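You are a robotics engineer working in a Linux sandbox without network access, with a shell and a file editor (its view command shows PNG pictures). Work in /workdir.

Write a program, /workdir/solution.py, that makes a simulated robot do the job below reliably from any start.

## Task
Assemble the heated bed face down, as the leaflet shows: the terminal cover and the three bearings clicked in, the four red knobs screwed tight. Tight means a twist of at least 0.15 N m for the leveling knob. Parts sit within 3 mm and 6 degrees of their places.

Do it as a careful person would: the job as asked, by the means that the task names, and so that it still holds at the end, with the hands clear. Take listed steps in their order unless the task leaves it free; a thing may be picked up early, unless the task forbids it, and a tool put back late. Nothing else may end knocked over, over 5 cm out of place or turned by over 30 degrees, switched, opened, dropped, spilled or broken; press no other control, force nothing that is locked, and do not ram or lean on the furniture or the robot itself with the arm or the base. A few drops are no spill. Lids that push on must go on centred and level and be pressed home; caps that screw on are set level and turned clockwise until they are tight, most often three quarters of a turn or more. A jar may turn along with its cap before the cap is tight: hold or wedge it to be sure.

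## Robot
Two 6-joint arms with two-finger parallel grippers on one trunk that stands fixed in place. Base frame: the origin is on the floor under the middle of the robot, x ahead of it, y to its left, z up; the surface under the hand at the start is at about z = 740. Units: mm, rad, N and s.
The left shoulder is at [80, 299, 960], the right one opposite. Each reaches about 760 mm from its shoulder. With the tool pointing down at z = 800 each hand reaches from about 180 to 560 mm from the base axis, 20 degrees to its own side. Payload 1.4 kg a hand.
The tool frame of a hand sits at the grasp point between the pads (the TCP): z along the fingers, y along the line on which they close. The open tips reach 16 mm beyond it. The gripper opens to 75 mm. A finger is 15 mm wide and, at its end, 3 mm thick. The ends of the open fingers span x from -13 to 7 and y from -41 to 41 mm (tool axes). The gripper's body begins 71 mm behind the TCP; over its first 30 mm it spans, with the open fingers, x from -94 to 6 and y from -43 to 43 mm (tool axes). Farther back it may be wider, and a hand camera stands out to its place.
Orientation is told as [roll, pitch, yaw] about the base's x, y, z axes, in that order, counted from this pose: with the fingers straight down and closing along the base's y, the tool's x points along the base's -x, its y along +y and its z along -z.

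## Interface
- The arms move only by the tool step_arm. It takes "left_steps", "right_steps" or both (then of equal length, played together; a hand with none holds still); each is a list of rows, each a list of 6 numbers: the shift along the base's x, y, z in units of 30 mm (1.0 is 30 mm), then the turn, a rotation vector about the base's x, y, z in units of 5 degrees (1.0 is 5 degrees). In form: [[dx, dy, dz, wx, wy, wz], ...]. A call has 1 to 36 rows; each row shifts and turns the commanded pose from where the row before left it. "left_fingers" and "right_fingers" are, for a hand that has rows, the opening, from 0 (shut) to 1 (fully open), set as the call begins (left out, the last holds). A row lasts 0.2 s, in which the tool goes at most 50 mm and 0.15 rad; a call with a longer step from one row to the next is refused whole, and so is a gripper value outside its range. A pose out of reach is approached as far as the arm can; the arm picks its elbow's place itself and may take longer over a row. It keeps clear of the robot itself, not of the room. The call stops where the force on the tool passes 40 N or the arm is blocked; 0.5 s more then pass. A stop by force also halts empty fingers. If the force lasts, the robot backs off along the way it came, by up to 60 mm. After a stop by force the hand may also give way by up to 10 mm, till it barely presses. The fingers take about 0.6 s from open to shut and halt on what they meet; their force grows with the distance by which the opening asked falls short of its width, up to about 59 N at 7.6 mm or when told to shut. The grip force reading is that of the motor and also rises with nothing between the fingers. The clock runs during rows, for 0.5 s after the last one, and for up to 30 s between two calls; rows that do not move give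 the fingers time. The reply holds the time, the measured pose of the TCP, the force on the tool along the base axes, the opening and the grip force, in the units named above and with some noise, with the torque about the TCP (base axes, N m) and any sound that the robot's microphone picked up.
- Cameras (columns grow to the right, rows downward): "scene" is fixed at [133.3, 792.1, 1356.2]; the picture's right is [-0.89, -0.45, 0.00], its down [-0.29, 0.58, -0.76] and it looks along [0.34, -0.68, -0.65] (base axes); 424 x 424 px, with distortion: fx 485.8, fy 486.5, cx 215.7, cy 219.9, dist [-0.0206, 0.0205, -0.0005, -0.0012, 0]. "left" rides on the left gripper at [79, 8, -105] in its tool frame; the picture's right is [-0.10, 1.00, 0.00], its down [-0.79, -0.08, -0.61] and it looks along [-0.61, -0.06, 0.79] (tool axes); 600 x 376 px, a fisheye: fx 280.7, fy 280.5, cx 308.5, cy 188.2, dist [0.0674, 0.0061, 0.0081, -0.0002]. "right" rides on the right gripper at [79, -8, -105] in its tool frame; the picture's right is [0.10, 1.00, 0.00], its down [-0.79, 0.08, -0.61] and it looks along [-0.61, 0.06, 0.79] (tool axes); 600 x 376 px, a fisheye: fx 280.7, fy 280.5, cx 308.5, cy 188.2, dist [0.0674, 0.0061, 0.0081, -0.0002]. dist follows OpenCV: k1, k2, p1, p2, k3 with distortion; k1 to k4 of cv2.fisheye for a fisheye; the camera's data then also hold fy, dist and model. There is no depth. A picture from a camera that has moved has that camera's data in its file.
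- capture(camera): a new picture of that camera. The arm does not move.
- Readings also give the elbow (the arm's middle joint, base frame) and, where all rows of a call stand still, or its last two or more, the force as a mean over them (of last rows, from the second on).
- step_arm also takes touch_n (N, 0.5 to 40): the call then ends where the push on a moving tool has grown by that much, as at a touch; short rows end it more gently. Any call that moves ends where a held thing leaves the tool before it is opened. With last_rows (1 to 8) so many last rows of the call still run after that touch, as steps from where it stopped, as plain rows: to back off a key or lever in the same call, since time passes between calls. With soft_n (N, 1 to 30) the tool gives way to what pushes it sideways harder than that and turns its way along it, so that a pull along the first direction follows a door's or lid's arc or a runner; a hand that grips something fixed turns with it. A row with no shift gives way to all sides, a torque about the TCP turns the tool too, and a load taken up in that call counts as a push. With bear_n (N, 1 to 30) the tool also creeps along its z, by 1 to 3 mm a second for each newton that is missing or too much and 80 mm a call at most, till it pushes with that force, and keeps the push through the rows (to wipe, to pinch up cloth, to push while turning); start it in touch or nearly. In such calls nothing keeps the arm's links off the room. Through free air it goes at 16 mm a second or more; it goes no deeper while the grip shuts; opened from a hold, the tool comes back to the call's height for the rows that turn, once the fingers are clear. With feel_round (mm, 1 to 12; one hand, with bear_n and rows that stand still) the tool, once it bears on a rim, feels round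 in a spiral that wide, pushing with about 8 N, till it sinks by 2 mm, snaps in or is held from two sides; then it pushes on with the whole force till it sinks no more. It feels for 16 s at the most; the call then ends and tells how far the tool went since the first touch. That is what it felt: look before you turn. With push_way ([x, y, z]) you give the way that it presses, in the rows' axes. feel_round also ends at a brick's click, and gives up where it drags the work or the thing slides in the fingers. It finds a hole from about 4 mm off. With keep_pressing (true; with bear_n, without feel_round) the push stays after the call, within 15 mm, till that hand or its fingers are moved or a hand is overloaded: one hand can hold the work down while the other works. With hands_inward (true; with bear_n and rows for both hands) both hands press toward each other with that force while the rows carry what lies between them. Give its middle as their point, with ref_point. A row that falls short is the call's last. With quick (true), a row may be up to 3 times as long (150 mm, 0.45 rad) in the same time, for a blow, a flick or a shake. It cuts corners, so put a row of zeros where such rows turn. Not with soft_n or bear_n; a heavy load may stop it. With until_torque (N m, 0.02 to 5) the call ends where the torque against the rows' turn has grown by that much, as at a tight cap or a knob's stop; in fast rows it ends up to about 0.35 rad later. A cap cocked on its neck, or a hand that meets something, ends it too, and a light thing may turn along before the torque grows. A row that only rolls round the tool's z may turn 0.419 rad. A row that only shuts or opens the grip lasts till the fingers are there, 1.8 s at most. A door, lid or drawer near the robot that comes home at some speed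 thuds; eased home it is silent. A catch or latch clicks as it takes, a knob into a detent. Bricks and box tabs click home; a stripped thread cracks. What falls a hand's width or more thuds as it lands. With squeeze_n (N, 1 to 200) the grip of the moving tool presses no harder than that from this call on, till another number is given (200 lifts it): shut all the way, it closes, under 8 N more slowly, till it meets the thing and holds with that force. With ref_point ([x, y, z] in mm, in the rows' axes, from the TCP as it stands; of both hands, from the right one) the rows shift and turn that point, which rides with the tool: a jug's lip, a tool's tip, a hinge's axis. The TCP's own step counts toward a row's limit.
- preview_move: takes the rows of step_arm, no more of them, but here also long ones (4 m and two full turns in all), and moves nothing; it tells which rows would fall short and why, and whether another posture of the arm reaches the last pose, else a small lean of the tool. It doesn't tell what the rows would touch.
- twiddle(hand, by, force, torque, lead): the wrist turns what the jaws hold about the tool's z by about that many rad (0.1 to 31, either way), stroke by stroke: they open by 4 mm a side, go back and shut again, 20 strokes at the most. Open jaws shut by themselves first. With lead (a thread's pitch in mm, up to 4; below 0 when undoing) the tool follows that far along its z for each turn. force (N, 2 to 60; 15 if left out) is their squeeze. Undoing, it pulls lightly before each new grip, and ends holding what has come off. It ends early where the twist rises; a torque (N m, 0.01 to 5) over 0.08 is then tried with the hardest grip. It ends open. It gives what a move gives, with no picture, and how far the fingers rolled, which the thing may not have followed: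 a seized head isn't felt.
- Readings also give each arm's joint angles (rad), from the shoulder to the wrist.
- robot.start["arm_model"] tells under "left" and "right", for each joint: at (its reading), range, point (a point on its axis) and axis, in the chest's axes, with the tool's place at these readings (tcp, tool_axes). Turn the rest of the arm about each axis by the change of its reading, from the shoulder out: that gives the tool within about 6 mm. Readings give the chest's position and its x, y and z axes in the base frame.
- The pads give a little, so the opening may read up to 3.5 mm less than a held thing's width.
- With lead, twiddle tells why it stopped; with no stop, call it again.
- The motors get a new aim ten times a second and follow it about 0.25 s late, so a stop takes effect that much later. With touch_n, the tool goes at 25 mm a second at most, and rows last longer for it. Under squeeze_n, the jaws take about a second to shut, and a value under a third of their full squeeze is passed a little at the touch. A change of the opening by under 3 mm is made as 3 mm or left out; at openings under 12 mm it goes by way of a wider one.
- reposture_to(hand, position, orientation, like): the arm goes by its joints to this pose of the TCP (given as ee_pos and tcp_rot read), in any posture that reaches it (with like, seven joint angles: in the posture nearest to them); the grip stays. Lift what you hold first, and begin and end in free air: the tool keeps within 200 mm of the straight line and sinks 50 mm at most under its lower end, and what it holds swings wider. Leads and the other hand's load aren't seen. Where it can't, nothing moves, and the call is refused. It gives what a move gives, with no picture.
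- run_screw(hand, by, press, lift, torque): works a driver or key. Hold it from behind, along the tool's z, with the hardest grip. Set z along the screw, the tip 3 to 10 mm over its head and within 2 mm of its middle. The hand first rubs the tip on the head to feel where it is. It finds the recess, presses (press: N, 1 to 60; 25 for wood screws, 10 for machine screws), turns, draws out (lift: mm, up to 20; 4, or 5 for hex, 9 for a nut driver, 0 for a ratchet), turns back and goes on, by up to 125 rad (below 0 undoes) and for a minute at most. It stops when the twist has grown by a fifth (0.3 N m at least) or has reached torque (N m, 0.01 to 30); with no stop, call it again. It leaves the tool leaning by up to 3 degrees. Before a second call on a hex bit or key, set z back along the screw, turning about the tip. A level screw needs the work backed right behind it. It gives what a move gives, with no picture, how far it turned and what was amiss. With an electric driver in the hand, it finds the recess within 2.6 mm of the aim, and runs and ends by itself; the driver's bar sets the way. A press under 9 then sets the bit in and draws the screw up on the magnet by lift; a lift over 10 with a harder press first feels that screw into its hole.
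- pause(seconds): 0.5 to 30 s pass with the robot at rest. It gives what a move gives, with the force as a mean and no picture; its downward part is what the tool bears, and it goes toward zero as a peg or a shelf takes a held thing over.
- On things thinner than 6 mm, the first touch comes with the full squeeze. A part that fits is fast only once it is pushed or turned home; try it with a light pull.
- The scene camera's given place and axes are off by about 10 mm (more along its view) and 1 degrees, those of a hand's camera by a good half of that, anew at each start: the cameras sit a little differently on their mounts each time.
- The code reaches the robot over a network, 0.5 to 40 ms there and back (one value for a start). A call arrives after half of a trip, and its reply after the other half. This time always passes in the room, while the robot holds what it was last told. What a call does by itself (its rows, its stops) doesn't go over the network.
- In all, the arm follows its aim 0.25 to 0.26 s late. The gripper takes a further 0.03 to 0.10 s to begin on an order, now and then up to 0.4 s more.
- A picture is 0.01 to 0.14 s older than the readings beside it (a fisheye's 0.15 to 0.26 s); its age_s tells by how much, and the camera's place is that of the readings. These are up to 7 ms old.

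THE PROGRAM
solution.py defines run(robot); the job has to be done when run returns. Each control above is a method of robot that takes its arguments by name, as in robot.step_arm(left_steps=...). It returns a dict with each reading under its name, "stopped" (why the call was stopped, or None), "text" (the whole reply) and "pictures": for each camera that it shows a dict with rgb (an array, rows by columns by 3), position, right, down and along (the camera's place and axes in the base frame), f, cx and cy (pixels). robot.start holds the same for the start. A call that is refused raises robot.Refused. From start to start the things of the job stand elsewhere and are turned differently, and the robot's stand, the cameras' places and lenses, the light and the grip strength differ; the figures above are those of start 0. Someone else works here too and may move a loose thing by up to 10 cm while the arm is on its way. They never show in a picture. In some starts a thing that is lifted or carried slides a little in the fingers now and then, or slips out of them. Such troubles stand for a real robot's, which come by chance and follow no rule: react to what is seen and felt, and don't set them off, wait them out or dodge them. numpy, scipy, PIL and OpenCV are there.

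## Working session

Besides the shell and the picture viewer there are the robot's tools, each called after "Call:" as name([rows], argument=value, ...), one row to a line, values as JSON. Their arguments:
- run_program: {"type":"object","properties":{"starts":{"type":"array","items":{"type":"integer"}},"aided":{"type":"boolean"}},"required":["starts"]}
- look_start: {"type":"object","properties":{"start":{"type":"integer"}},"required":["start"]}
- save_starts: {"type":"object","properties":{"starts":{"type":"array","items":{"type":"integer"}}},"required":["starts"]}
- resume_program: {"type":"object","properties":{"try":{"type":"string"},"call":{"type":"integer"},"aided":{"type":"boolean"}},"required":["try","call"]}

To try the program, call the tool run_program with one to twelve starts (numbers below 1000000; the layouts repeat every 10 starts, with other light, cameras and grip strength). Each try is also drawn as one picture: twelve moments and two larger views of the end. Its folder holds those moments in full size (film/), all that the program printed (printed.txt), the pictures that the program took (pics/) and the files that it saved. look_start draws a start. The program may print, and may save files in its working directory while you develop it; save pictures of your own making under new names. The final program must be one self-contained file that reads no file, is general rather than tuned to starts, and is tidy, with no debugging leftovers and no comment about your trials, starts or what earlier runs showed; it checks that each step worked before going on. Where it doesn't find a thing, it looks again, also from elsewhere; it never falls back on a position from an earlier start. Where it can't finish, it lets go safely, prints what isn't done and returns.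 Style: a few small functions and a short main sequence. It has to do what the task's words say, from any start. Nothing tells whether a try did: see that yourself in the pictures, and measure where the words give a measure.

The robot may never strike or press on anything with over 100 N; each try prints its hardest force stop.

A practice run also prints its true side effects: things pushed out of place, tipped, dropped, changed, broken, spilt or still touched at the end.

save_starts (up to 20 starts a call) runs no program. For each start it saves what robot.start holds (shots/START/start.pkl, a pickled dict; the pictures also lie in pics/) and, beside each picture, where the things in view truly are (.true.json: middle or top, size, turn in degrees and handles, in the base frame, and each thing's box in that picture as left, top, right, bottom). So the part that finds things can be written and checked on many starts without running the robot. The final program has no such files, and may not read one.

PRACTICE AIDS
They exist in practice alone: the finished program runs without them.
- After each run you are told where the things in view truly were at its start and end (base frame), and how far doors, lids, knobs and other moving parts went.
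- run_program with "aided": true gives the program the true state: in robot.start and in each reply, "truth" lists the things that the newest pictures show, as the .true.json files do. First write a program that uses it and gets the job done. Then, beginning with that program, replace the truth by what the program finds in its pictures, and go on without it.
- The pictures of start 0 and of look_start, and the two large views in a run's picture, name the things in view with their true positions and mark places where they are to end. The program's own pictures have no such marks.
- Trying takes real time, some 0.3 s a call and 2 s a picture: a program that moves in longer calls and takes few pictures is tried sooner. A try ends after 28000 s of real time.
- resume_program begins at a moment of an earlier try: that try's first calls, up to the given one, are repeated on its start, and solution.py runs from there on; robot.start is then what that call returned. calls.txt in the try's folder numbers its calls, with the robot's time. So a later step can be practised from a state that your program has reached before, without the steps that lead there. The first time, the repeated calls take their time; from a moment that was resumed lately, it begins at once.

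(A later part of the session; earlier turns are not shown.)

View /workdir/v/hands.png

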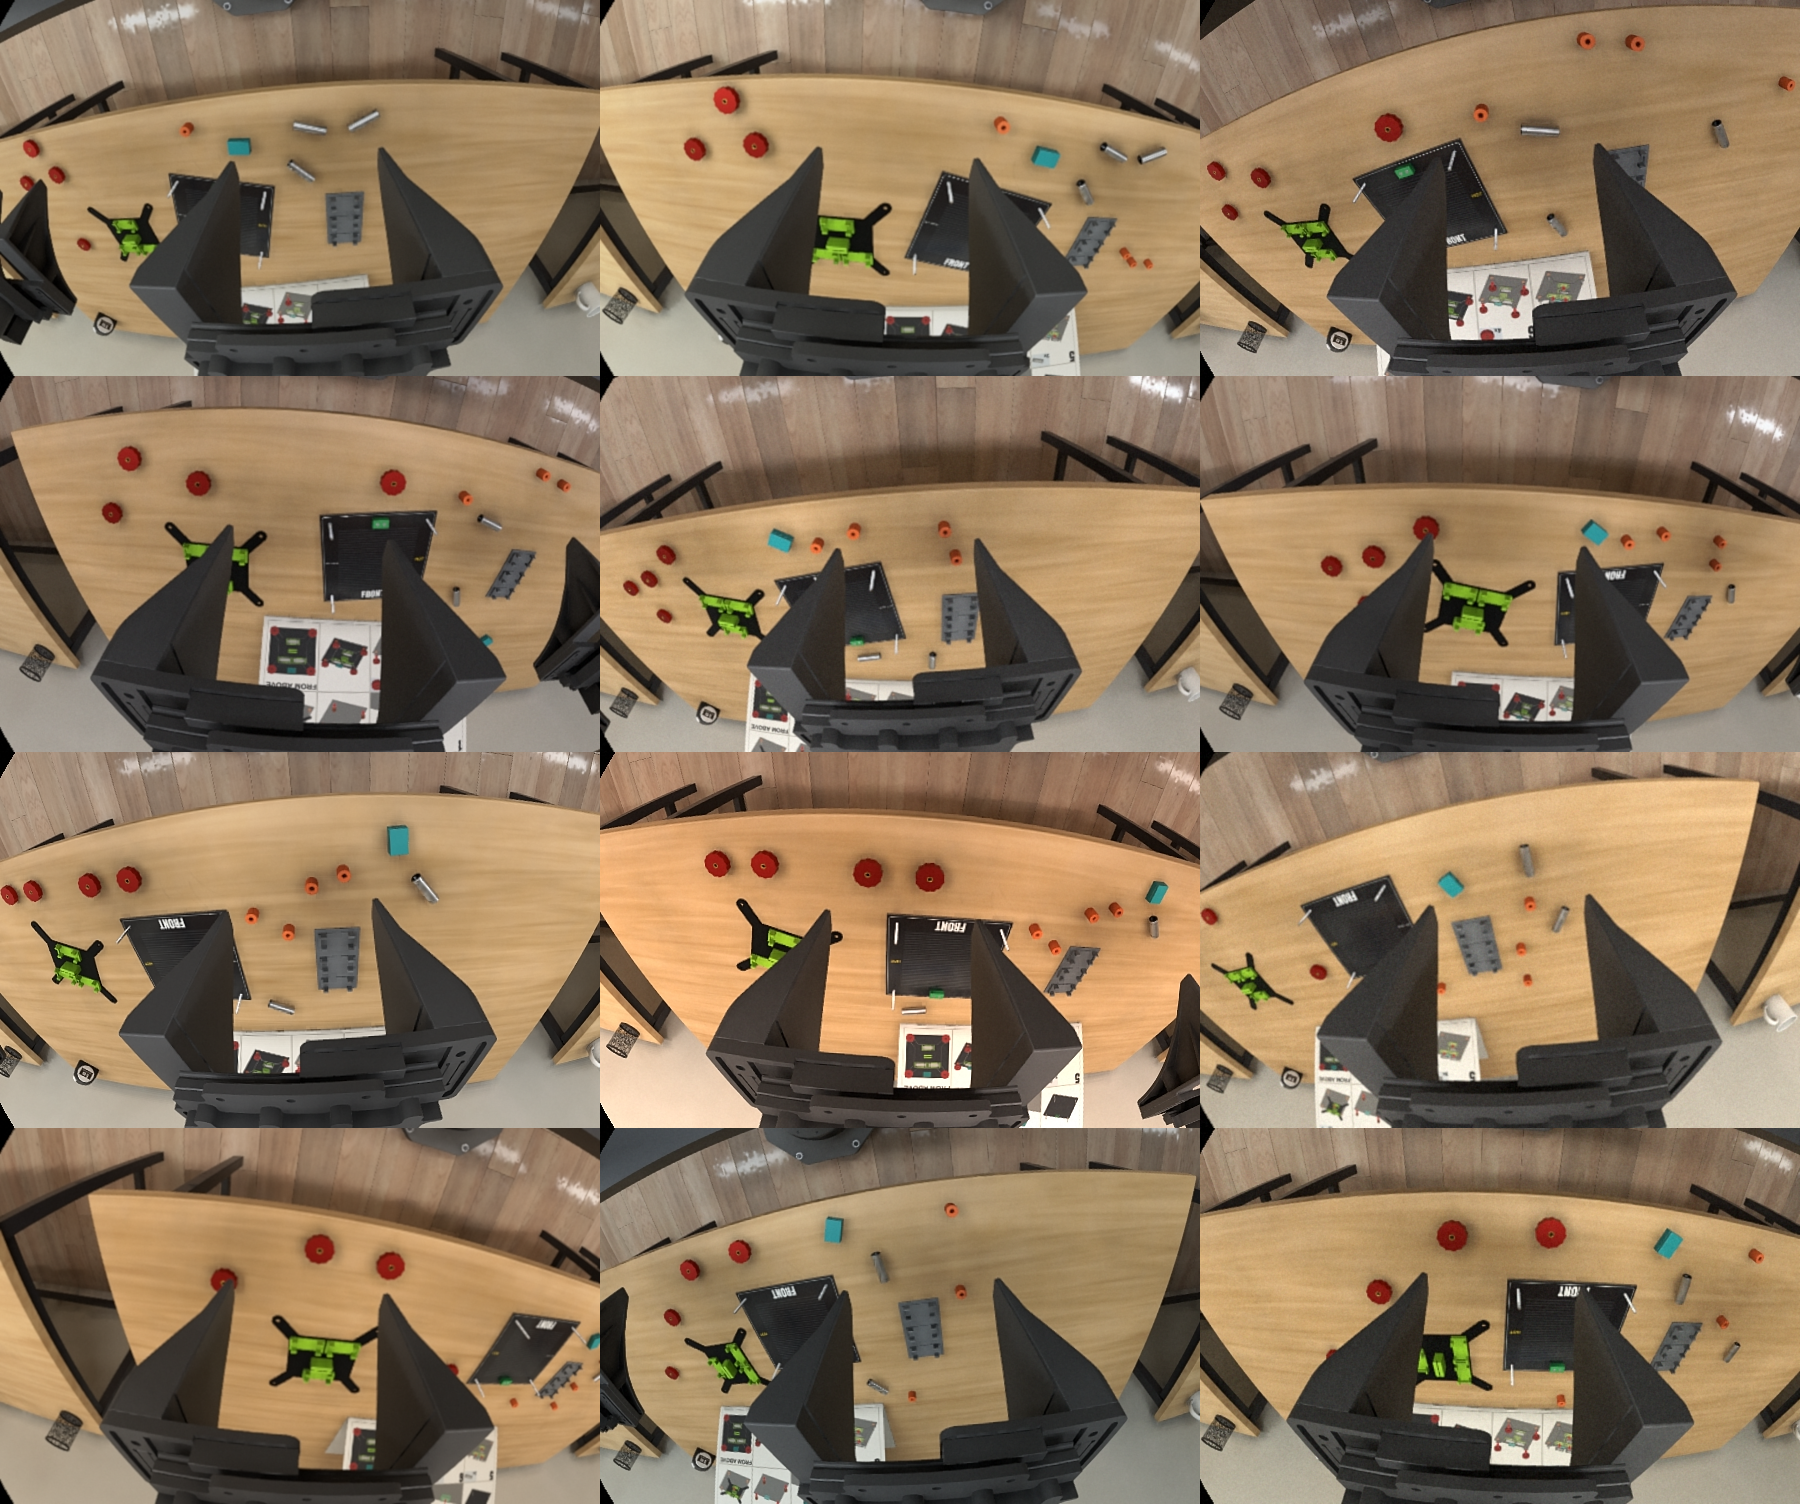

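```bash
cd /workdir
cat > dev.py <<'E'
import numpy as np, pickle, cv2
from scipy.spatial.transform import Rotation as Rot
R0=np.diag([-1.,1,-1])
def rpy2R(r): return Rot.from_euler('xyz',r).as_matrix()@R0
def R2rpy(R): return Rot.from_matrix(R@R0).as_euler('xyz')
def rv(v): return Rot.from_rotvec(v).as_matrix()
def logR(R): return Rot.from_matrix(R).as_rotvec()
def Rz(a): return rv([0,0,a])
def Ry(a): return rv([0,a,0])
def Rx(a): return rv([a,0,0])
D=np.pi/180
def pose(r,h): return np.array(r[h+'_ee_pos'],float),rpy2R(r[h+'_tcp_rot'])
def camR(p): 
    R=np.array([p['right'],p['down'],p['along']]).T
    return Rot.from_matrix(R).as_matrix()
def fk(m,q,chest=np.array([0,0,960.])):
    R=np.eye(3);t=np.zeros(3)
    for i in range(7):
        if i==2: continue
        a=np.array(m['axis'][i]);a=a/np.linalg.norm(a);p=np.array(m['point'][i])
        Ri=rv(a*(q[i]-m['at'][i]))
        t=t+R@(p-Ri@p);R=R@Ri
    return R@np.array(m['tcp'])+t+chest,R@np.array(m['tool_axes']).T
E
python3 -c "
from dev import *
for i in range(20):
    d=pickle.load(open(f'shots/{i}/start.pkl','rb'))
    s=''
    for h in ('left','right'):
        p,R=pose(d,h);c=d['pictures'][h]
        s+=str(np.round(R.T@(c['position']-p),1))+str(np.round(R.T@c['along'],3))+str(np.round(R.T@c['right'],3))+str(c['f'])+' '
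    print(i,s)
print(d['pictures']['left']['dist'],d['pictures']['right']['dist'])
"
```

```text
0 [  79.3    8.4 -104.6][-0.611 -0.06   0.79 ][-0.097  0.995  0.   ]280.7 [  80.2   -8.1 -104.3][-0.61  0.06  0.79][ 0.097  0.995 -0.   ]280.7 
1 [  79.7    7.3 -104.5][-0.61  -0.059  0.79 ][-0.097  0.995 -0.001]280.7 [  78.7   -7.9 -104.9][-0.611  0.058  0.79 ][0.097 0.995 0.001]280.7 
2 [  79.5    8.  -104.5][-0.609 -0.059  0.791][-0.098  0.995 -0.002]280.7 [  79.7   -8.4 -104.7][-0.609  0.06   0.791][ 0.097  0.995 -0.001]280.7 
3 [  79.     7.4 -104. ][-0.608 -0.059  0.791][-0.096  0.995  0.001]280.7 [  78.3   -8.2 -104.9][-0.609  0.059  0.791][0.098 0.995 0.002]280.7 
4 [  78.9    7.2 -104.4][-0.61  -0.061  0.79 ][-0.097  0.995  0.003]280.7 [  78.6   -6.9 -105. ][-0.609  0.058  0.791][0.099 0.995 0.003]280.7 
5 [  79.7    8.2 -104.7][-0.61  -0.059  0.79 ][-0.097  0.995 -0.001]280.7 [  78.9   -8.6 -104.7][-0.61   0.061  0.79 ][ 0.098  0.995 -0.001]280.7 
6 [  79.4    7.4 -104.7][-0.609 -0.06   0.791][-0.098  0.995  0.   ]280.7 [  78.4   -7.8 -105.2][-0.608  0.059  0.792][0.098 0.995 0.   ]280.7 
7 [  79.     8.  -104.5][-0.608 -0.061  0.792][-0.098  0.995  0.001]280.7 [  80.    -7.6 -104.8][-0.608  0.06   0.791][0.099 0.995 0.   ]280.7 
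8 [  79.4    8.2 -104.5][-0.61 -0.06  0.79][-0.097  0.995  0.   ]280.7 [  79.5   -8.3 -104.7][-0.609  0.058  0.791][0.098 0.995 0.002]280.7 
9 [  79.6    7.7 -104.4][-0.609 -0.058  0.791][-0.097  0.995 -0.001]280.7 [  78.9   -8.9 -104.8][-0.609  0.061  0.791][ 0.098  0.995 -0.001]280.7 
10 [  79.1    8.1 -104.8][-0.608 -0.059  0.792][-0.096  0.995  0.   ]280.7 [  80.4   -8.4 -105. ][-0.608  0.06   0.792][ 0.098  0.995 -0.   ]280.7 
11 [  78.7    7.8 -104.8][-0.608 -0.061  0.792][-0.098  0.995  0.   ]280.7 [  80.    -6.9 -104.7][-0.609  0.059  0.791][0.098 0.995 0.   ]280.7 
12 [  79.     7.8 -104.5][-0.609 -0.059  0.791][-0.097  0.995 -0.001]280.7 [  80.1   -6.8 -104.7][-0.61   0.061  0.79 ][ 0.098  0.995 -0.001]280.7 
13 [  78.9    8.1 -104.6][-0.608 -0.061  0.791][-0.098  0.995  0.001]280.7 [  80.4   -7.6 -104.8][-0.61   0.058  0.79 ][0.097 0.995 0.002]280.7 
14 [  79.9    7.5 -104.7][-0.608 -0.06   0.791][-0.099  0.995 -0.   ]280.7 [  78.7   -8.6 -104.8][-0.609  0.06   0.791][ 0.097  0.995 -0.001]280.7 
15 [  78.9    8.5 -104.3][-0.61  -0.061  0.79 ][-0.097  0.995  0.002]280.7 [  80.2   -7.7 -104.7][-0.61   0.059  0.79 ][0.098 0.995 0.002]280.7 
16 [  79.2    7.5 -104.6][-0.61 -0.06  0.79][-0.098  0.995 -0.   ]280.7 [  78.5   -7.3 -105. ][-0.61   0.059  0.79 ][0.098 0.995 0.001]280.7 
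17 [  79.1    7.2 -104.4][-0.608 -0.059  0.791][-0.098  0.995 -0.001]280.7 [  78.4   -7.5 -104.8][-0.608  0.059  0.792][ 0.097  0.995 -0.   ]280.7 
18 [  79.3    7.1 -104.6][-0.609 -0.061  0.791][-0.098  0.995  0.002]280.7 [  78.3   -8.  -104.7][-0.61   0.059  0.791][0.098 0.995 0.002]280.7 
19 [  79.8    7.7 -104.7][-0.61  -0.061  0.79 ][-0.099  0.995  0.001]280.7 [  78.1   -8.9 -105. ][-0.608  0.06   0.792][ 0.098  0.995 -0.   ]280.7 
[ 0.0674  0.0061  0.0081 -0.0002] [ 0.0674  0.0061  0.0081 -0.0002]
```

```bash
cd /workdir; cat > ex.py <<'E'
from dev import *
class Ex:
    def __init__(s,robot):
        s.robot=robot; s.r=robot.start; s.log=[]
        s.cmd={h:pose(s.r,h) for h in ('left','right')}
        s.log.append(('start',{},robot.start))
    def call(s,name,**kw):
        r=getattr(s.robot,name)(**kw)
        s.log.append((name,kw,r))
        if 'left_ee_pos' in r: s.r=r
        return r
    def show(s,h,tag=''):
        r=s.r
        print(tag,'t',r['t'],r[h+'_ee_pos'],r[h+'_tcp_rot'],'F',r[h+'_wrist_force'],'T',r[h+'_torque'],'w',r[h+'_width'],r[h+'_finger_force'],'q',r[h+'_joint angles'],r['stopped'])
    def go(s,h,p,R,fingers=None,step=30,ang=0.1,still=1,**kw):
        p0,Ra=s.cmd[h]; p=np.array(p,float)
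        w=logR(R@Ra.T); d=p-p0
        n=int(max(1,np.ceil(np.linalg.norm(d)/step),np.ceil(np.linalg.norm(w)/ang)))
        rows=[list(d/n/30)+list(w/n/(5*D))]*n+[[0.]*6]*still
        a={h+'_steps':rows}
        if fingers is not None: a[h+'_fingers']=fingers
        r=s.call('step_arm',**a,**kw)
        s.cmd[h]=(p,R)
        return r
    def cap(s,c): return s.call('capture',camera=c)
    def save(s,name='log.pkl'): pickle.dump(s.log,open(name,'wb'))
E
cat > solution.py <<'E'
import os,sys
print(os.getcwd(), os.listdir('.'), __file__)
sys.path.insert(0,'/workdir')
from ex import *
def run(robot):
    print([a for a in dir(robot) if not a.startswith('_')])
    e=Ex(robot)
    h='left'
    e.show(h)
    for i in range(3):
        r=e.call('step_arm',left_steps=[[0]*6]); e.show(h,'zero')
    print(r['text']); print(r.keys(), r['pictures'].keys())
    e.go('right',[280,-330,980],R0)
    e.go(h,[520,200,980],Ry(-55*D)@R0); e.show(h); r=e.cap(h); print(r['text'],r.keys())
    e.go(h,[640,180,980],Ry(-65*D)@R0); e.show(h); e.cap(h)
    e.go(h,[640,60,980],Rz(-20*D)@Ry(-65*D)@R0); e.show(h); e.cap(h)
    e.go(h,[560,100,900],Rz(-20*D)@Ry(-25*D)@R0); e.show(h); e.cap(h)
    e.go(h,[560,100,840],Rz(-20*D)@Ry(-25*D)@R0); e.show(h); e.cap(h)
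    e.go(h,[500,100,840],R0); e.show(h); e.cap(h);e.cap('scene')
    r=e.call('preview_move',left_steps=[[3,0,0,0,0,0],[3,0,0,0,0,0]]); print(r)
    e.go(h,[300,300,950],R0)
    h='right'
    e.go(h,[470,-232,880],R0); e.show(h); e.cap(h)
    e.go(h,[470,-232,810],R0); e.show(h); e.cap(h)
    e.go(h,[470,-232,810],Rz(90*D)@R0); e.show(h); e.cap(h)
    e.save()
E
```

```text
(no output)
```

Call:
run_program(starts=[0], aided=true)

```text
start 0: the program ran to its end; ended at 27 s after 25 calls; force stops 0; side effects: none; picture: runs/003_start0/film.png
truly, at the start (base frame, mm): heated bed middle [470.0, 100.0, 763.0], turned -90.0 degrees; silicone spacer middle [638.0, 140.0, 749.0], turned -167.0 degrees; silicone spacer middle [310.0, 474.0, 749.0], turned 56.0 degrees; silicone spacer middle [471.0, 228.0, 749.0], turned -121.0 degrees; silicone spacer middle [309.0, 434.0, 749.0], turned 115.0 degrees; bed carriage middle [441.0, -232.0, 752.0], turned -83.0 degrees; terminal cover middle [523.0, 428.0, 747.0], turned 69.0 degrees; linear bearing middle [402.0, 329.0, 747.0], turned -77.0 degrees; linear bearing middle [315.0, 232.0, 747.0], turned -21.0 degrees; linear bearing middle [602.0, 303.0, 747.0], turned -72.0 degrees; leveling knob middle [331.0, 20.0, 746.0], turned 42.0 degrees; leveling knob middle [534.0, -90.0, 746.0], turned 155.0 degrees; leveling knob middle [459.0, -67.0, 746.0], turned 168.0 degrees; leveling knob middle [296.0, -202.0, 746.0], turned -168.0 degrees; bearing rest middle [505.0, 310.0, 748.0], turned -90.0 degrees
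truly, at the end (base frame, mm): heated bed middle [470.0, 100.0, 763.0], turned -90.0 degrees; silicone spacer middle [638.0, 140.0, 749.0], turned -167.0 degrees; silicone spacer middle [310.0, 474.0, 749.0], turned 56.0 degrees; silicone spacer middle [471.0, 228.0, 749.0], turned -121.0 degrees; silicone spacer middle [309.0, 434.0, 749.0], turned 115.0 degrees; bed carriage middle [441.0, -232.0, 752.0], turned -83.0 degrees; terminal cover middle [523.0, 428.0, 747.0], turned 69.0 degrees; linear bearing middle [402.0, 329.0, 747.0], turned -77.0 degrees; linear bearing middle [315.0, 232.0, 747.0], turned -21.0 degrees; linear bearing middle [602.0, 303.0, 747.0], turned -72.0 degrees; leveling knob middle [331.0, 20.0, 746.0], turned 42.0 degrees; leveling knob middle [534.0, -90.0, 746.0], turned 155.0 degrees; leveling knob middle [459.0, -67.0, 746.0], turned 168.0 degrees; leveling knob middle [296.0, -202.0, 746.0], turned -168.0 degrees; bearing rest middle [505.0, 310.0, 748.0], turned -90.0 degrees
cone spacer', 'centre': [310.0, 474.0, 749.0], 'size': [16.0, 16.0, 18.0], 'yaw': 56.0, 'tilt': 0, 'foot_top_z': [740.0, 758.0]}, {'name': 'silicone spacer', 'centre': [471.0, 228.0, 749.0], 'size': [16.0, 16.0, 18.0], 'yaw': -121.0, 'tilt': 0, 'foot_top_z': [740.0, 758.0]}, {'name': 'silicone spacer', 'centre': [309.0, 434.0, 749.0], 'size': [16.0, 16.0, 18.0], 'yaw': 115.0, 'tilt': 0, 'foot_top_z': [740.0, 758.0]}, {'name': 'bed carriage', 'centre': [441.0, -232.0, 752.0], 'size': [169.0, 169.0, 25.0], 'yaw': -83.0, 'tilt': 0, 'foot_top_z': [740.0, 765.0]}, {'name': 'terminal cover', 'centre': [523.0, 428.0, 747.0], 'size': [32.0, 22.0, 14.0], 'yaw': 69.0, 'tilt': 0, 'foot_top_z': [740.0, 754.0]}, {'name': 'linear bearing', 'centre': [402.0, 329.0, 747.0],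 'size': [45.0, 15.0, 15.0], 'yaw': -77.0, 'tilt': 0, 'foot_top_z': [740.0, 755.0]}, {'name': 'linear bearing', 'centre': [315.0, 232.0, 747.0], 'size': [45.0, 15.0, 15.0], 'yaw': -21.0, 'tilt': 0, 'foot_top_z': [740.0, 755.0]}, {'name': 'linear bearing', 'centre': [602.0, 303.0, 747.0], 'size': [45.0, 15.0, 15.0], 'yaw': -72.0, 'tilt': 0, 'foot_top_z': [740.0, 755.0]}, {'name': 'leveling knob', 'centre': [331.0, 20.0, 746.0], 'size': [36.0, 36.0, 13.0], 'yaw': 42.0, 'tilt': 0, 'foot_top_z': [740.0, 753.0]}, {'name': 'leveling knob', 'centre': [534.0, -90.0, 746.0], 'size': [36.0, 36.0, 13.0], 'yaw': 155.0, 'tilt': 0, 'foot_top_z': [740.0, 753.0]}, {'name': 'leveling knob', 'centre': [459.0, -67.0, 746.0], 'size': [36.0, 36.0, 13.0], 'yaw': 168.0, 'tilt': 0, 'foot_top_z': [740.0, 753.0]}, {'name': 'leveling knob', 'centre': [296.0, -202.0, 746.0], 'size': [36.0, 36.0, 13.0], 'yaw': -168.0, 'tilt': 0, 'foot_top_z': [740.0, 753.0]}, {'name': 'bearing rest', 'centre': [505.0, 310.0, 748.0], 'size': [64.0, 120.0, 16.0], 'yaw': -90.0, 'tilt': 0, 'foot_top_z': [740.0, 755.0]}, {'name': 'leaflet', 'centre': [786.0, 100.0, 873.0], 'size': [420.0, 193.0, 265.0], 'yaw': -93.0, 'tilt': 0, 'foot_top_z': [740.0, 1005.0]}], 'pictures': {}}
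 t 21.4 [470.6, -234.8, 882.5] [0.004, -0.016, 0.009] F [-10.0, -2.1, -0.6] T [0.0, -0.06, 0.04] w 75.0 0.0 q [0.143, 0.773, 0.0, 1.138, 1.215, 1.569, 0.134] None
 t 22.7 [473.3, -233.8, 819.1] [0.003, -0.016, 0.005] F [0.4, -0.7, 2.0] T [-0.01, 0.03, 0.04] w 75.0 0.1 q [0.143, 0.846, 0.0, 1.267, 1.012, 1.569, 0.138] None
 t 26.6 [467.4, -234.0, 802.2] [0.028, 0.009, 1.543] F [7.6, 1.7, -0.9] T [-0.01, 0.06, -0.04] w 75.0 0.0 q [0.264, 0.764, 0.0, 1.492, 0.915, 1.571, -1.279] None
```

```bash
cd /workdir; ls runs/003_start0 runs/003_start0/pics; cut -c1-900 runs/003_start0/printed.txt; cut -c1-200 runs/003_start0/calls.txt | head -5
```

```text
runs/003_start0:
calls.txt
film
film.png
log.pkl
pics
printed.txt
solution.py

runs/003_start0/pics:
000_left.json
000_left.png
000_right.json
000_right.png
000_scene.json
000_scene.png
007_left.json
007_left.png
009_left.json
009_left.png
011_left.json
011_left.png
014_left.json
014_left.png
016_left.json
016_left.png
018_left.json
018_left.png
019_scene.json
019_scene.png
024_right.json
024_right.png
026_right.json
026_right.png
029_right.json
029_right.png
/workdir/runs/003_start0 ['.link', 'solution.py', 'printed.txt', 'pics'] solution.py
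['Refused', 'start']
 t 0.0 [271.5, 288.2, 949.6] [0.004, -0.003, -0.005] F [0.6, -0.5, -0.1] T [-0.03, -0.03, 0.0] w 75.0 0.0 q [0.049, -0.058, 0.0, 2.002, 1.194, 1.574, 0.044] None
zero t 0.7 [271.5, 288.5, 949.6] [0.004, -0.003, -0.004] F [-0.1, 0.1, 0.1] T [0.02, -0.02, 0.02] w 75.0 0.1 q [0.049, -0.058, 0.0, 2.002, 1.194, 1.574, 0.044] None
zero t 1.4 [271.5, 288.5, 949.6] [0.004, -0.003, -0.004] F [-0.1, 0.2, -0.4] T [0.01, -0.03, 0.0] w 75.0 0.1 q [0.049, -0.058, 0.0, 2.002, 1.194, 1.574, 0.044] None
zero t 2.2 [271.5, 288.5, 949.6] [0.004, -0.003, -0.004] F [0.2, -0.5, 0.3] T [0.0, -0.01, 0.01] w 75.0 0.0 q [0.049, -0.058, 0.0, 2.002, 1.194, 1.574, 0.044] None
t: 2.2
left_ee_pos: [271.5, 288.5, 949.6]
left_tcp_rot: [0.004, -0.003, -0.004]
left_wrist_force: [0.2, -0.5, 0.3]
left_mean force: [-0.19, 0.27, 0.1]
left_torque: [0.0, -0.01, 0.01]
left_width: 75.0
left_finger_force: 0.0
left_joint angles: [0.049, -0.058, 0.0, 2.002, 1.194, 1.574, 0.044]
left_elbow: [65.1, 300.2, 1223.8]
right_ee_pos: [267.5, -41.0, 952.3]
right_tcp_rot: [0.009, 0.004, 0.012]
right_wrist_force: [0.5, -0.4, 0.3]
right_mean force: [0.04, -0.41, -0.14]
right_torque: [-0.01, -0.05, -0.03]
right_width: 75.0
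right_finger_force: 0.0
right_joint angles: [0.798, 0.342, 0.0, 1.534, 1.26, 1.562, 0.785]
right_elbow: [136.1, -222.1, 1208.9]
left joints allow a turn about the tool's z of: [2.269, -2.094]
chest position: [0.0, 0.0, 959.9]
chest axes: [[1.0, 0.0, 0.0], [0.0, 1.0, 0.0], [0.0, 0.0, 1.0]]
dict_keys(['stopped', 'text', 't', 'left_ee_pos', 'left_tcp_rot', 'left_wrist_force', 'left_mean force', 'left_torque', 'left_width', 'left_finger_force', 'left_joint angles', 'left_elbow', 'right_ee_pos', 'right_tcp_rot', 'right_wrist_force', 'right_mean force', 'right_torque', 'right_width', 'right_finger_force', 'right_joint angles', 'right_elbow', "left joints allow a turn about the tool's z of", 'chest position', 'chest axes', 'truth', 'pictures']) dict_keys([])
 t 7.6 [511.4, 203.6, 975.5] [-0.009, -0.927, 0.003] F [-5.0, 2.5, -0.6] T [-0.01, 0.11, -0.05] w 75.0 0.0 q [0.269, 0.136, 0.0, 1.937, 0.159, 1.778, 0.166] None
taken dict_keys(['stopped', 'text', 'taken', 'truth', 'pictures'])
 t 9.3 [630.1, 177.8, 974.4] [-0.025, -1.105, 0.009] F [-8.7, 2.3, -0.7] T [-0.07, 0.16, -0.05] w 75.0 0.1 q [0.264, 0.51, 0.0, 1.574, -0.035, 1.791, 0.124] None
 t 10.9 [639.8, 64.9, 989.9] [-0.012, -1.157, -0.316] F [-8.4, 4.6, -1.9] T [-0.07, -0.09, 0.1] w 75.0 0.0 q [0.4, 0.632, 0.0, 1.365, -0.01, 1.634, 0.033] None
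 t 13.0 [560.9, 99.1, 904.5] [0.01, -0.461, -0.358] F [-11.5, 4.3, -3.4] T [0.02, -0.11, 0.0] w 75.0 0.0 q [0.387, 0.86, 0.0, 0.922, 0.899, 1.595, 0.026] None
 t 14.1 [559.8, 99.5, 851.9] [0.011, -0.44, -0.358] F [2.3, -1.9, 1.9] T [0.11, 0.06, 0.04] w 75.0 0.0 q [0.386, 0.897, 0.0, 1.059, 0.745, 1.593, 0.026] None
 t 16.1 [508.6, 101.5, 852.1] [-0.007, -0.057, -0.014] F [-1.5, 0.5, 1.7] T [0.03, -0.1, -0.04] w 75.0 0.0 q [0.387, 1.262, 0.0, 0.333, 1.491, 1.585, 0.374] None
{'stopped': None, 'text': 'left hand would fall short: row 1, 2 (row 1: joint 4 at its end (1 is at the shoulder); short by 90.0 mm and 0.0 rad; no clear posture reaches the last pose from here)', 'left hand would fall short': 'row 1, 2 (row 1: joint 4 at its end (1 is at the shoulder); short by 90.0 mm and 0.0 rad; no clear posture reaches the last pose from here)', 'truth': [{'name': 'heated bed', 'centre': [470.0, 100.0, 763.0], 'size': [180.0, 180.0, 46.0], 'yaw': -90.0, 'tilt': 0, 'foot_top_z': [740.0, 786.0]}, {'name': 'silicone spacer', 'centre': [638.0, 140.0, 749.0], 'size': [16.0, 16.0, 18.0], 'yaw': -167.0, 'tilt': 0, 'foot_top_z': [740.0, 758.0]}, {'name': 'silicone spacer', 'centre': [310.0, 474.0, 749.0], 'size': [16.0, 16.0, 18.0], 'yaw': 56.0, 'tilt': 0, 'foot_top_z': [740.0, 758.0]}, {'name': 'silicone spacer', 'centre': [471.0, 228.0, 749.0], 'size': [16.0, 16.0, 18.0],
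 t 21.4 [470.6, -234.8, 882.5] [0.004, -0.016, 0.009] F [-10.0, -2.1, -0.6] T [0.0, -0.06, 0.04] w 75.0 0.0 q [0.143, 0.773, 0.0, 1.138, 1.215, 1.569, 0.134] None
 t 22.7 [473.3, -233.8, 819.1] [0.003, -0.016, 0.005] F [0.4, -0.7, 2.0] T [-0.01, 0.03, 0.04] w 75.0 0.1 q [0.143, 0.846, 0.0, 1.267, 1.012, 1.569, 0.138] None
 t 26.6 [467.4, -234.0, 802.2] [0.028, 0.009, 1.543] F [7.6, 1.7, -0.9] T [-0.01, 0.06, -0.04] w 75.0 0.0 q [0.264, 0.764, 0.0, 1.492, 0.915, 1.571, -1.279] None
1 0.7 s step_arm
2 1.4 s step_arm
3 2.2 s step_arm
4 4.9 s step_arm
5 7.6 s step_arm
```

```bash
cd /workdir; cat > mont.py <<'E'
import sys
from PIL import Image, ImageDraw
# usage: mont.py out cols scale [crop=x0,y0,x1,y1] files...
out,cols,sc=sys.argv[1],int(sys.argv[2]),float(sys.argv[3]); fs=sys.argv[4:]
crop=None
if fs[0].startswith('crop='): crop=tuple(map(int,fs[0][5:].split(','))); fs=fs[1:]
ims=[]
for f in fs:
    im=Image.open(f).convert('RGB')
    if crop: im=im.crop(crop)
    im=im.resize((int(im.width*sc),int(im.height*sc)),Image.BICUBIC)
    ImageDraw.Draw(im).text((2,2),f.split('/')[-1],fill=(255,255,0)); ims.append(im)
w=max(i.width for i in ims);h=max(i.height for i in ims)
W=Image.new('RGB',(w*cols,h*((len(ims)+cols-1)//cols)))
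for k,im in enumerate(ims): W.paste(im,((k%cols)*w,(k//cols)*h))
W.save(out)
E
P=runs/003_start0/pics; python3 mont.py v/a.png 2 1.5 $P/009_left.png $P/011_left.png $P/014_left.png $P/016_left.png $P/026_right.png $P/029_right.png
```

```text
(no output)
```

View /workdir/v/a.png

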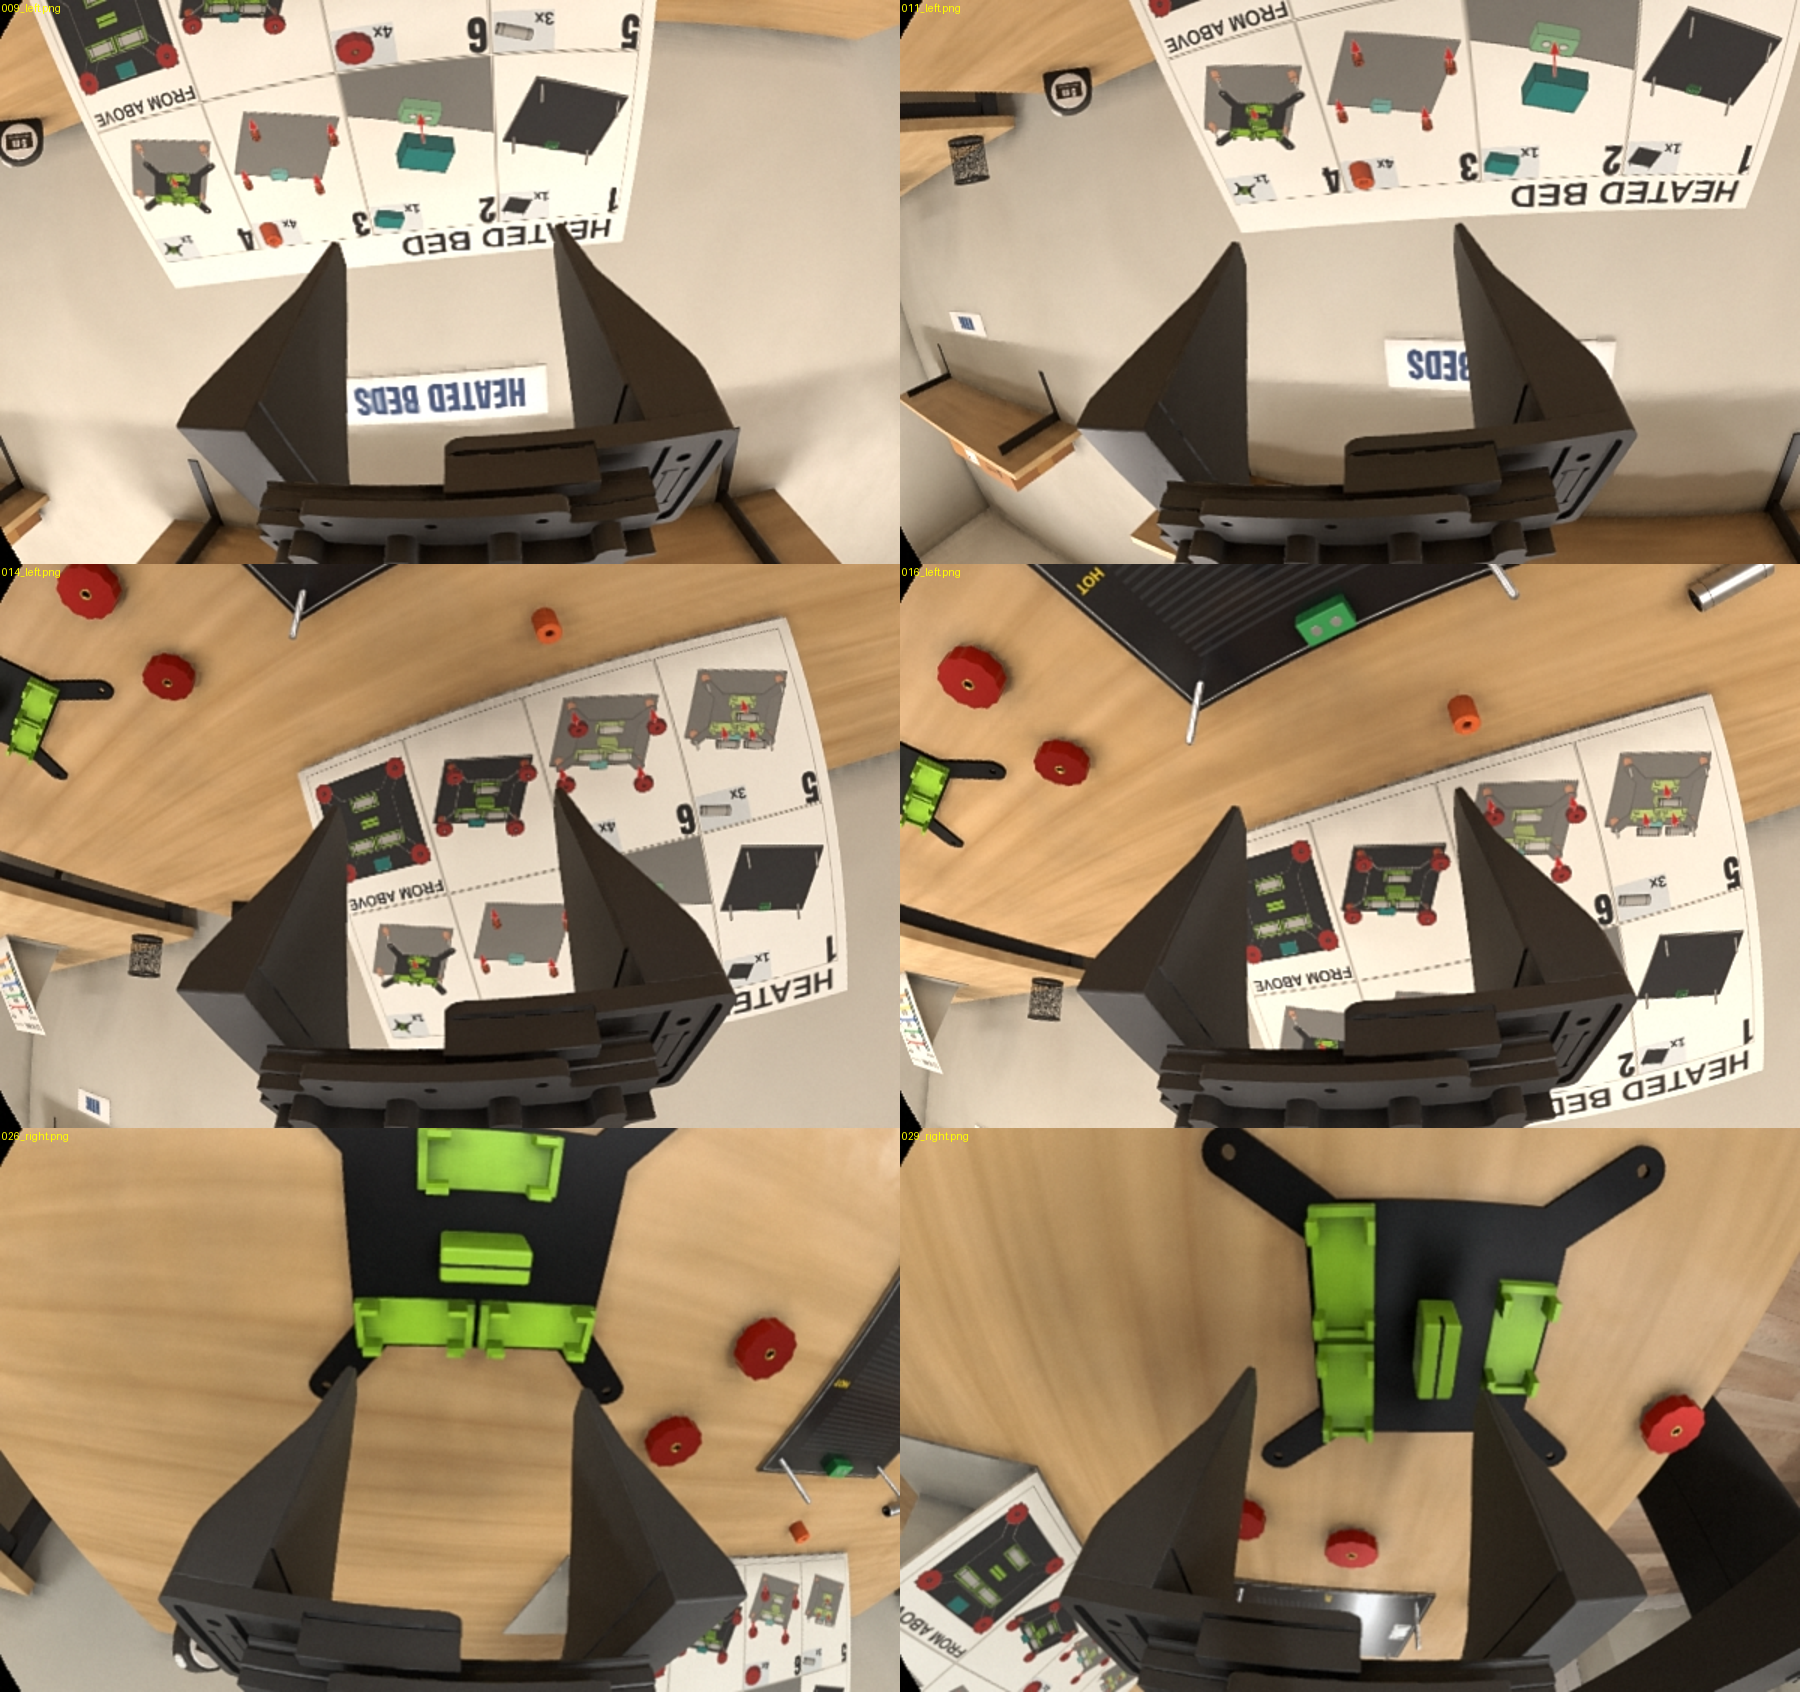

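```bash
cd /workdir; P=runs/003_start0/pics; python3 -c "
from PIL import Image
a=Image.open('$P/014_left.png').crop((190,30,580,300)).rotate(180).resize((1560,1080),Image.LANCZOS)
a.save('v/a.png')
"; cat $P/014_left.json
```

```text
{"position": [453.0, 147.1, 963.1], "right": [0.4251, 0.9036, 0.0536], "down": [0.3767, -0.2304, 0.8972], "along": [0.8231, -0.3612, -0.4384], "f": 280.7, "cx": 308.5, "cy": 188.2, "fy": 280.5, "dist": [0.0674, 0.0061, 0.0081, -0.0002], "model": "fisheye", "age_s": 0.207}
```

View /workdir/v/a.png

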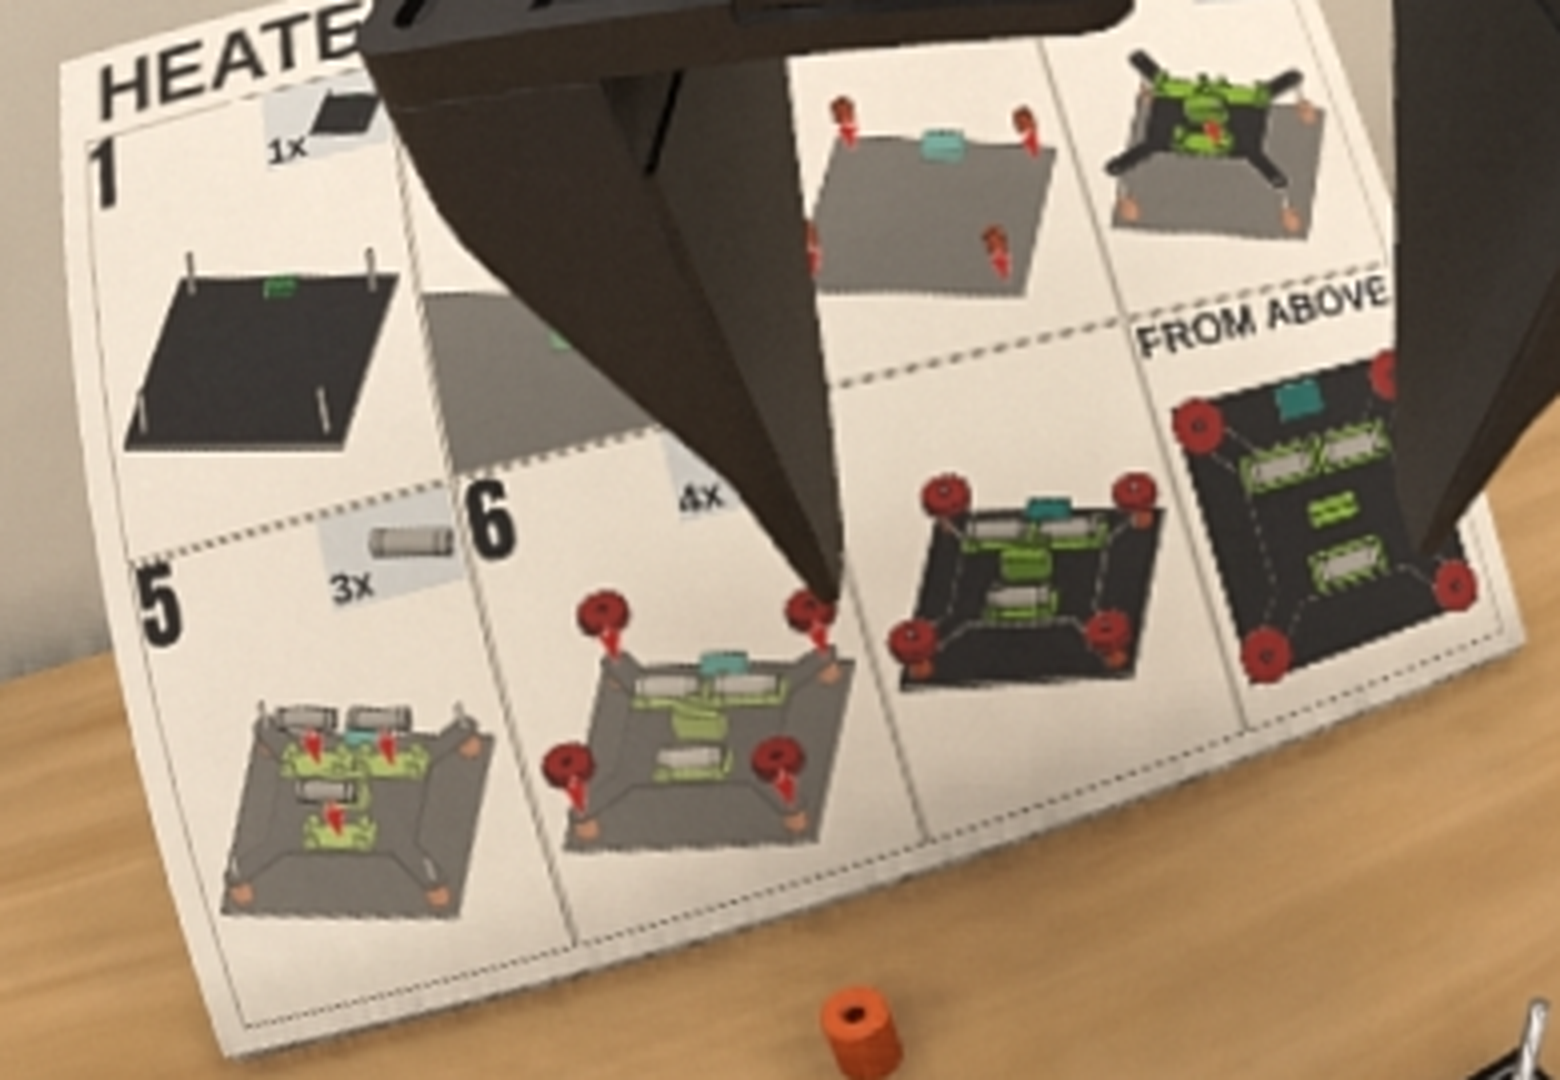

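```bash
cd /workdir; python3 -c "
from dev import *
np.set_printoptions(precision=4,suppress=True,linewidth=150)
L=pickle.load(open('runs/003_start0/log.pkl','rb'))
M=L[0][2]['arm_model']
for n,kw,r in L:
    if 'left_ee_pos' not in r: continue
    for h in ('left','right'):
        if n!='start' and h+'_steps' not in kw: continue
        p,R=fk(M[h],r[h+'_joint angles']); p2,R2=pose(r,h)
        print(h,np.round(p-p2,1),np.round(logR(R@R2.T),4))
# zero-pose model
for s in (0,1,5,8):
  M=pickle.load(open(f'shots/{s}/start.pkl','rb'))['arm_model']
  for h in ('left','right'):
    m=M[h]; q=[0,0,0,np.pi/2,np.pi/2,np.pi/2,0]
    R=np.eye(3);t=np.zeros(3);out=[]
    for i in range(7):
        if i==2: continue
        a=np.array(m['axis'][i]);a=a/np.linalg.norm(a);p=np.array(m['point'][i])
        out.append((np.round(R@p+t,1),np.round(R@a,4)))
        Ri=rv(a*(q[i]-m['at'][i]))
        t=t+R@(p-Ri@p);R=R@Ri
    if s<2:
      for o in out: print('  ',*o)
    print(s,h,R@m['tcp']+t,(R@np.array(m['tool_axes']).T).ravel())
"
```

```text
left [-0.2  0.   0.1] [-0.0009 -0.0008 -0.    ]
right [ 0.3  0.  -0.2] [ 0.0011 -0.0017 -0.0011]
left [-0.2 -0.3  0.1] [-0.0009 -0.0008 -0.001 ]
left [-0.2 -0.3  0.1] [-0.0009 -0.0008 -0.001 ]
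left [-0.2 -0.3  0.1] [-0.0009 -0.0008 -0.001 ]
right [-0.3  0.1 -0.2] [0.0014 0.0016 0.0019]
left [-0.   0.1  0.2] [-0.0003  0.0008 -0.0001]
left [0.3 0.2 0. ] [ 0.0013 -0.0001  0.0014]
left [-0.1 -0.1 -0.8] [ 0.0007  0.0013 -0.0018]
left [-0.1 -0.1  0.3] [ 0.0011 -0.0006  0.0006]
left [0.1 0.1 0.3] [-0.0012 -0.0008  0.0003]
left [ 0.4  0.7 -0.2] [-0.0001 -0.0001  0.0015]
left [ 0.2  0.2 -0.1] [ 0.     -0.0009  0.001 ]
right [-0.3  0.1  0.3] [-0.0002  0.0008 -0.0001]
right [ 0.3 -0.3 -0.1] [ 0.001  -0.0001 -0.0001]
right [ 0.   0.3 -0. ] [0.0003 0.0001 0.    ]
   [ 60.  300.  -40.9] [ 0.  0. -1.]
   [ 80. 300.   0.] [-0.0001  1.      0.    ]
   [ 80.  300.  264.1] [-0.0001  1.      0.    ]
   [325. 300. 324.] [-0.0001  1.      0.    ]
   [364.6 300.  250. ] [1.     0.0001 0.0001]
   [325.1 300.  214.7] [-0.0001 -0.0001  1.    ]
0 left [281.04   299.9992  83.7318] [-1.      0.0001  0.0001  0.      1.      0.0001 -0.0001  0.0001 -1.    ]
   [  60.  -300.   -40.9] [0. 0. 1.]
   [  80. -300.   -0.] [0.0001 1.     0.    ]
   [  80.  -300.   263.9] [ 0.0001  1.     -0.    ]
   [ 325. -300.  324.] [ 0.0001  1.     -0.    ]
   [ 364.5 -300.   250. ] [-1.      0.0001  0.0001]
   [ 325.1 -300.   214.7] [-0. -0. -1.]
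0 right [ 280.9609 -300.0187   83.6389] [-1.      0.0001 -0.      0.0001  1.     -0.      0.0001 -0.0001 -1.    ]
   [ 60.  300.  -40.9] [ 0.  0. -1.]
   [ 80. 300.   0.] [-0.  1.  0.]
   [ 80. 300. 264.] [-0.  1. -0.]
   [325. 300. 324.] [-0.  1.  0.]
   [364.5 300.  250. ] [ 1.      0.     -0.0001]
   [325.  300.  214.7] [0.0001 0.     1.    ]
1 left [281.0045 299.9669  83.7133] [-1.      0.0001 -0.0001  0.0001  1.     -0.      0.0001 -0.     -1.    ]
   [  60.  -300.   -40.9] [0. 0. 1.]
   [  80. -300.    0.] [-0.  1.  0.]
   [  80.  -299.9  264. ] [-0.  1. -0.]
   [ 325. -300.  324.] [-0.  1. -0.]
   [ 364.5 -300.   250. ] [-1.     -0.      0.0001]
   [ 325.1 -300.   214.7] [-0.     -0.0001 -1.    ]
1 right [ 280.9723 -300.0341   83.7384] [-1.      0.     -0.      0.      1.     -0.0001  0.0001 -0.     -1.    ]
5 left [281.0054 299.9965  83.7478] [-1.     -0.     -0.      0.      1.      0.0001  0.0001  0.     -1.    ]
5 right [ 281.0184 -299.9655   83.6887] [-1.     -0.0001 -0.     -0.0001  1.     -0.0001  0.     -0.     -1.    ]
8 left [281.0672 299.9621  83.7266] [-1.     -0.      0.     -0.0001  1.     -0.     -0.      0.     -1.    ]
8 right [ 280.9457 -299.9565   83.6876] [-1.0001  0.0001 -0.0001  0.0001  1.      0.0001  0.      0.0001 -1.    ]
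```

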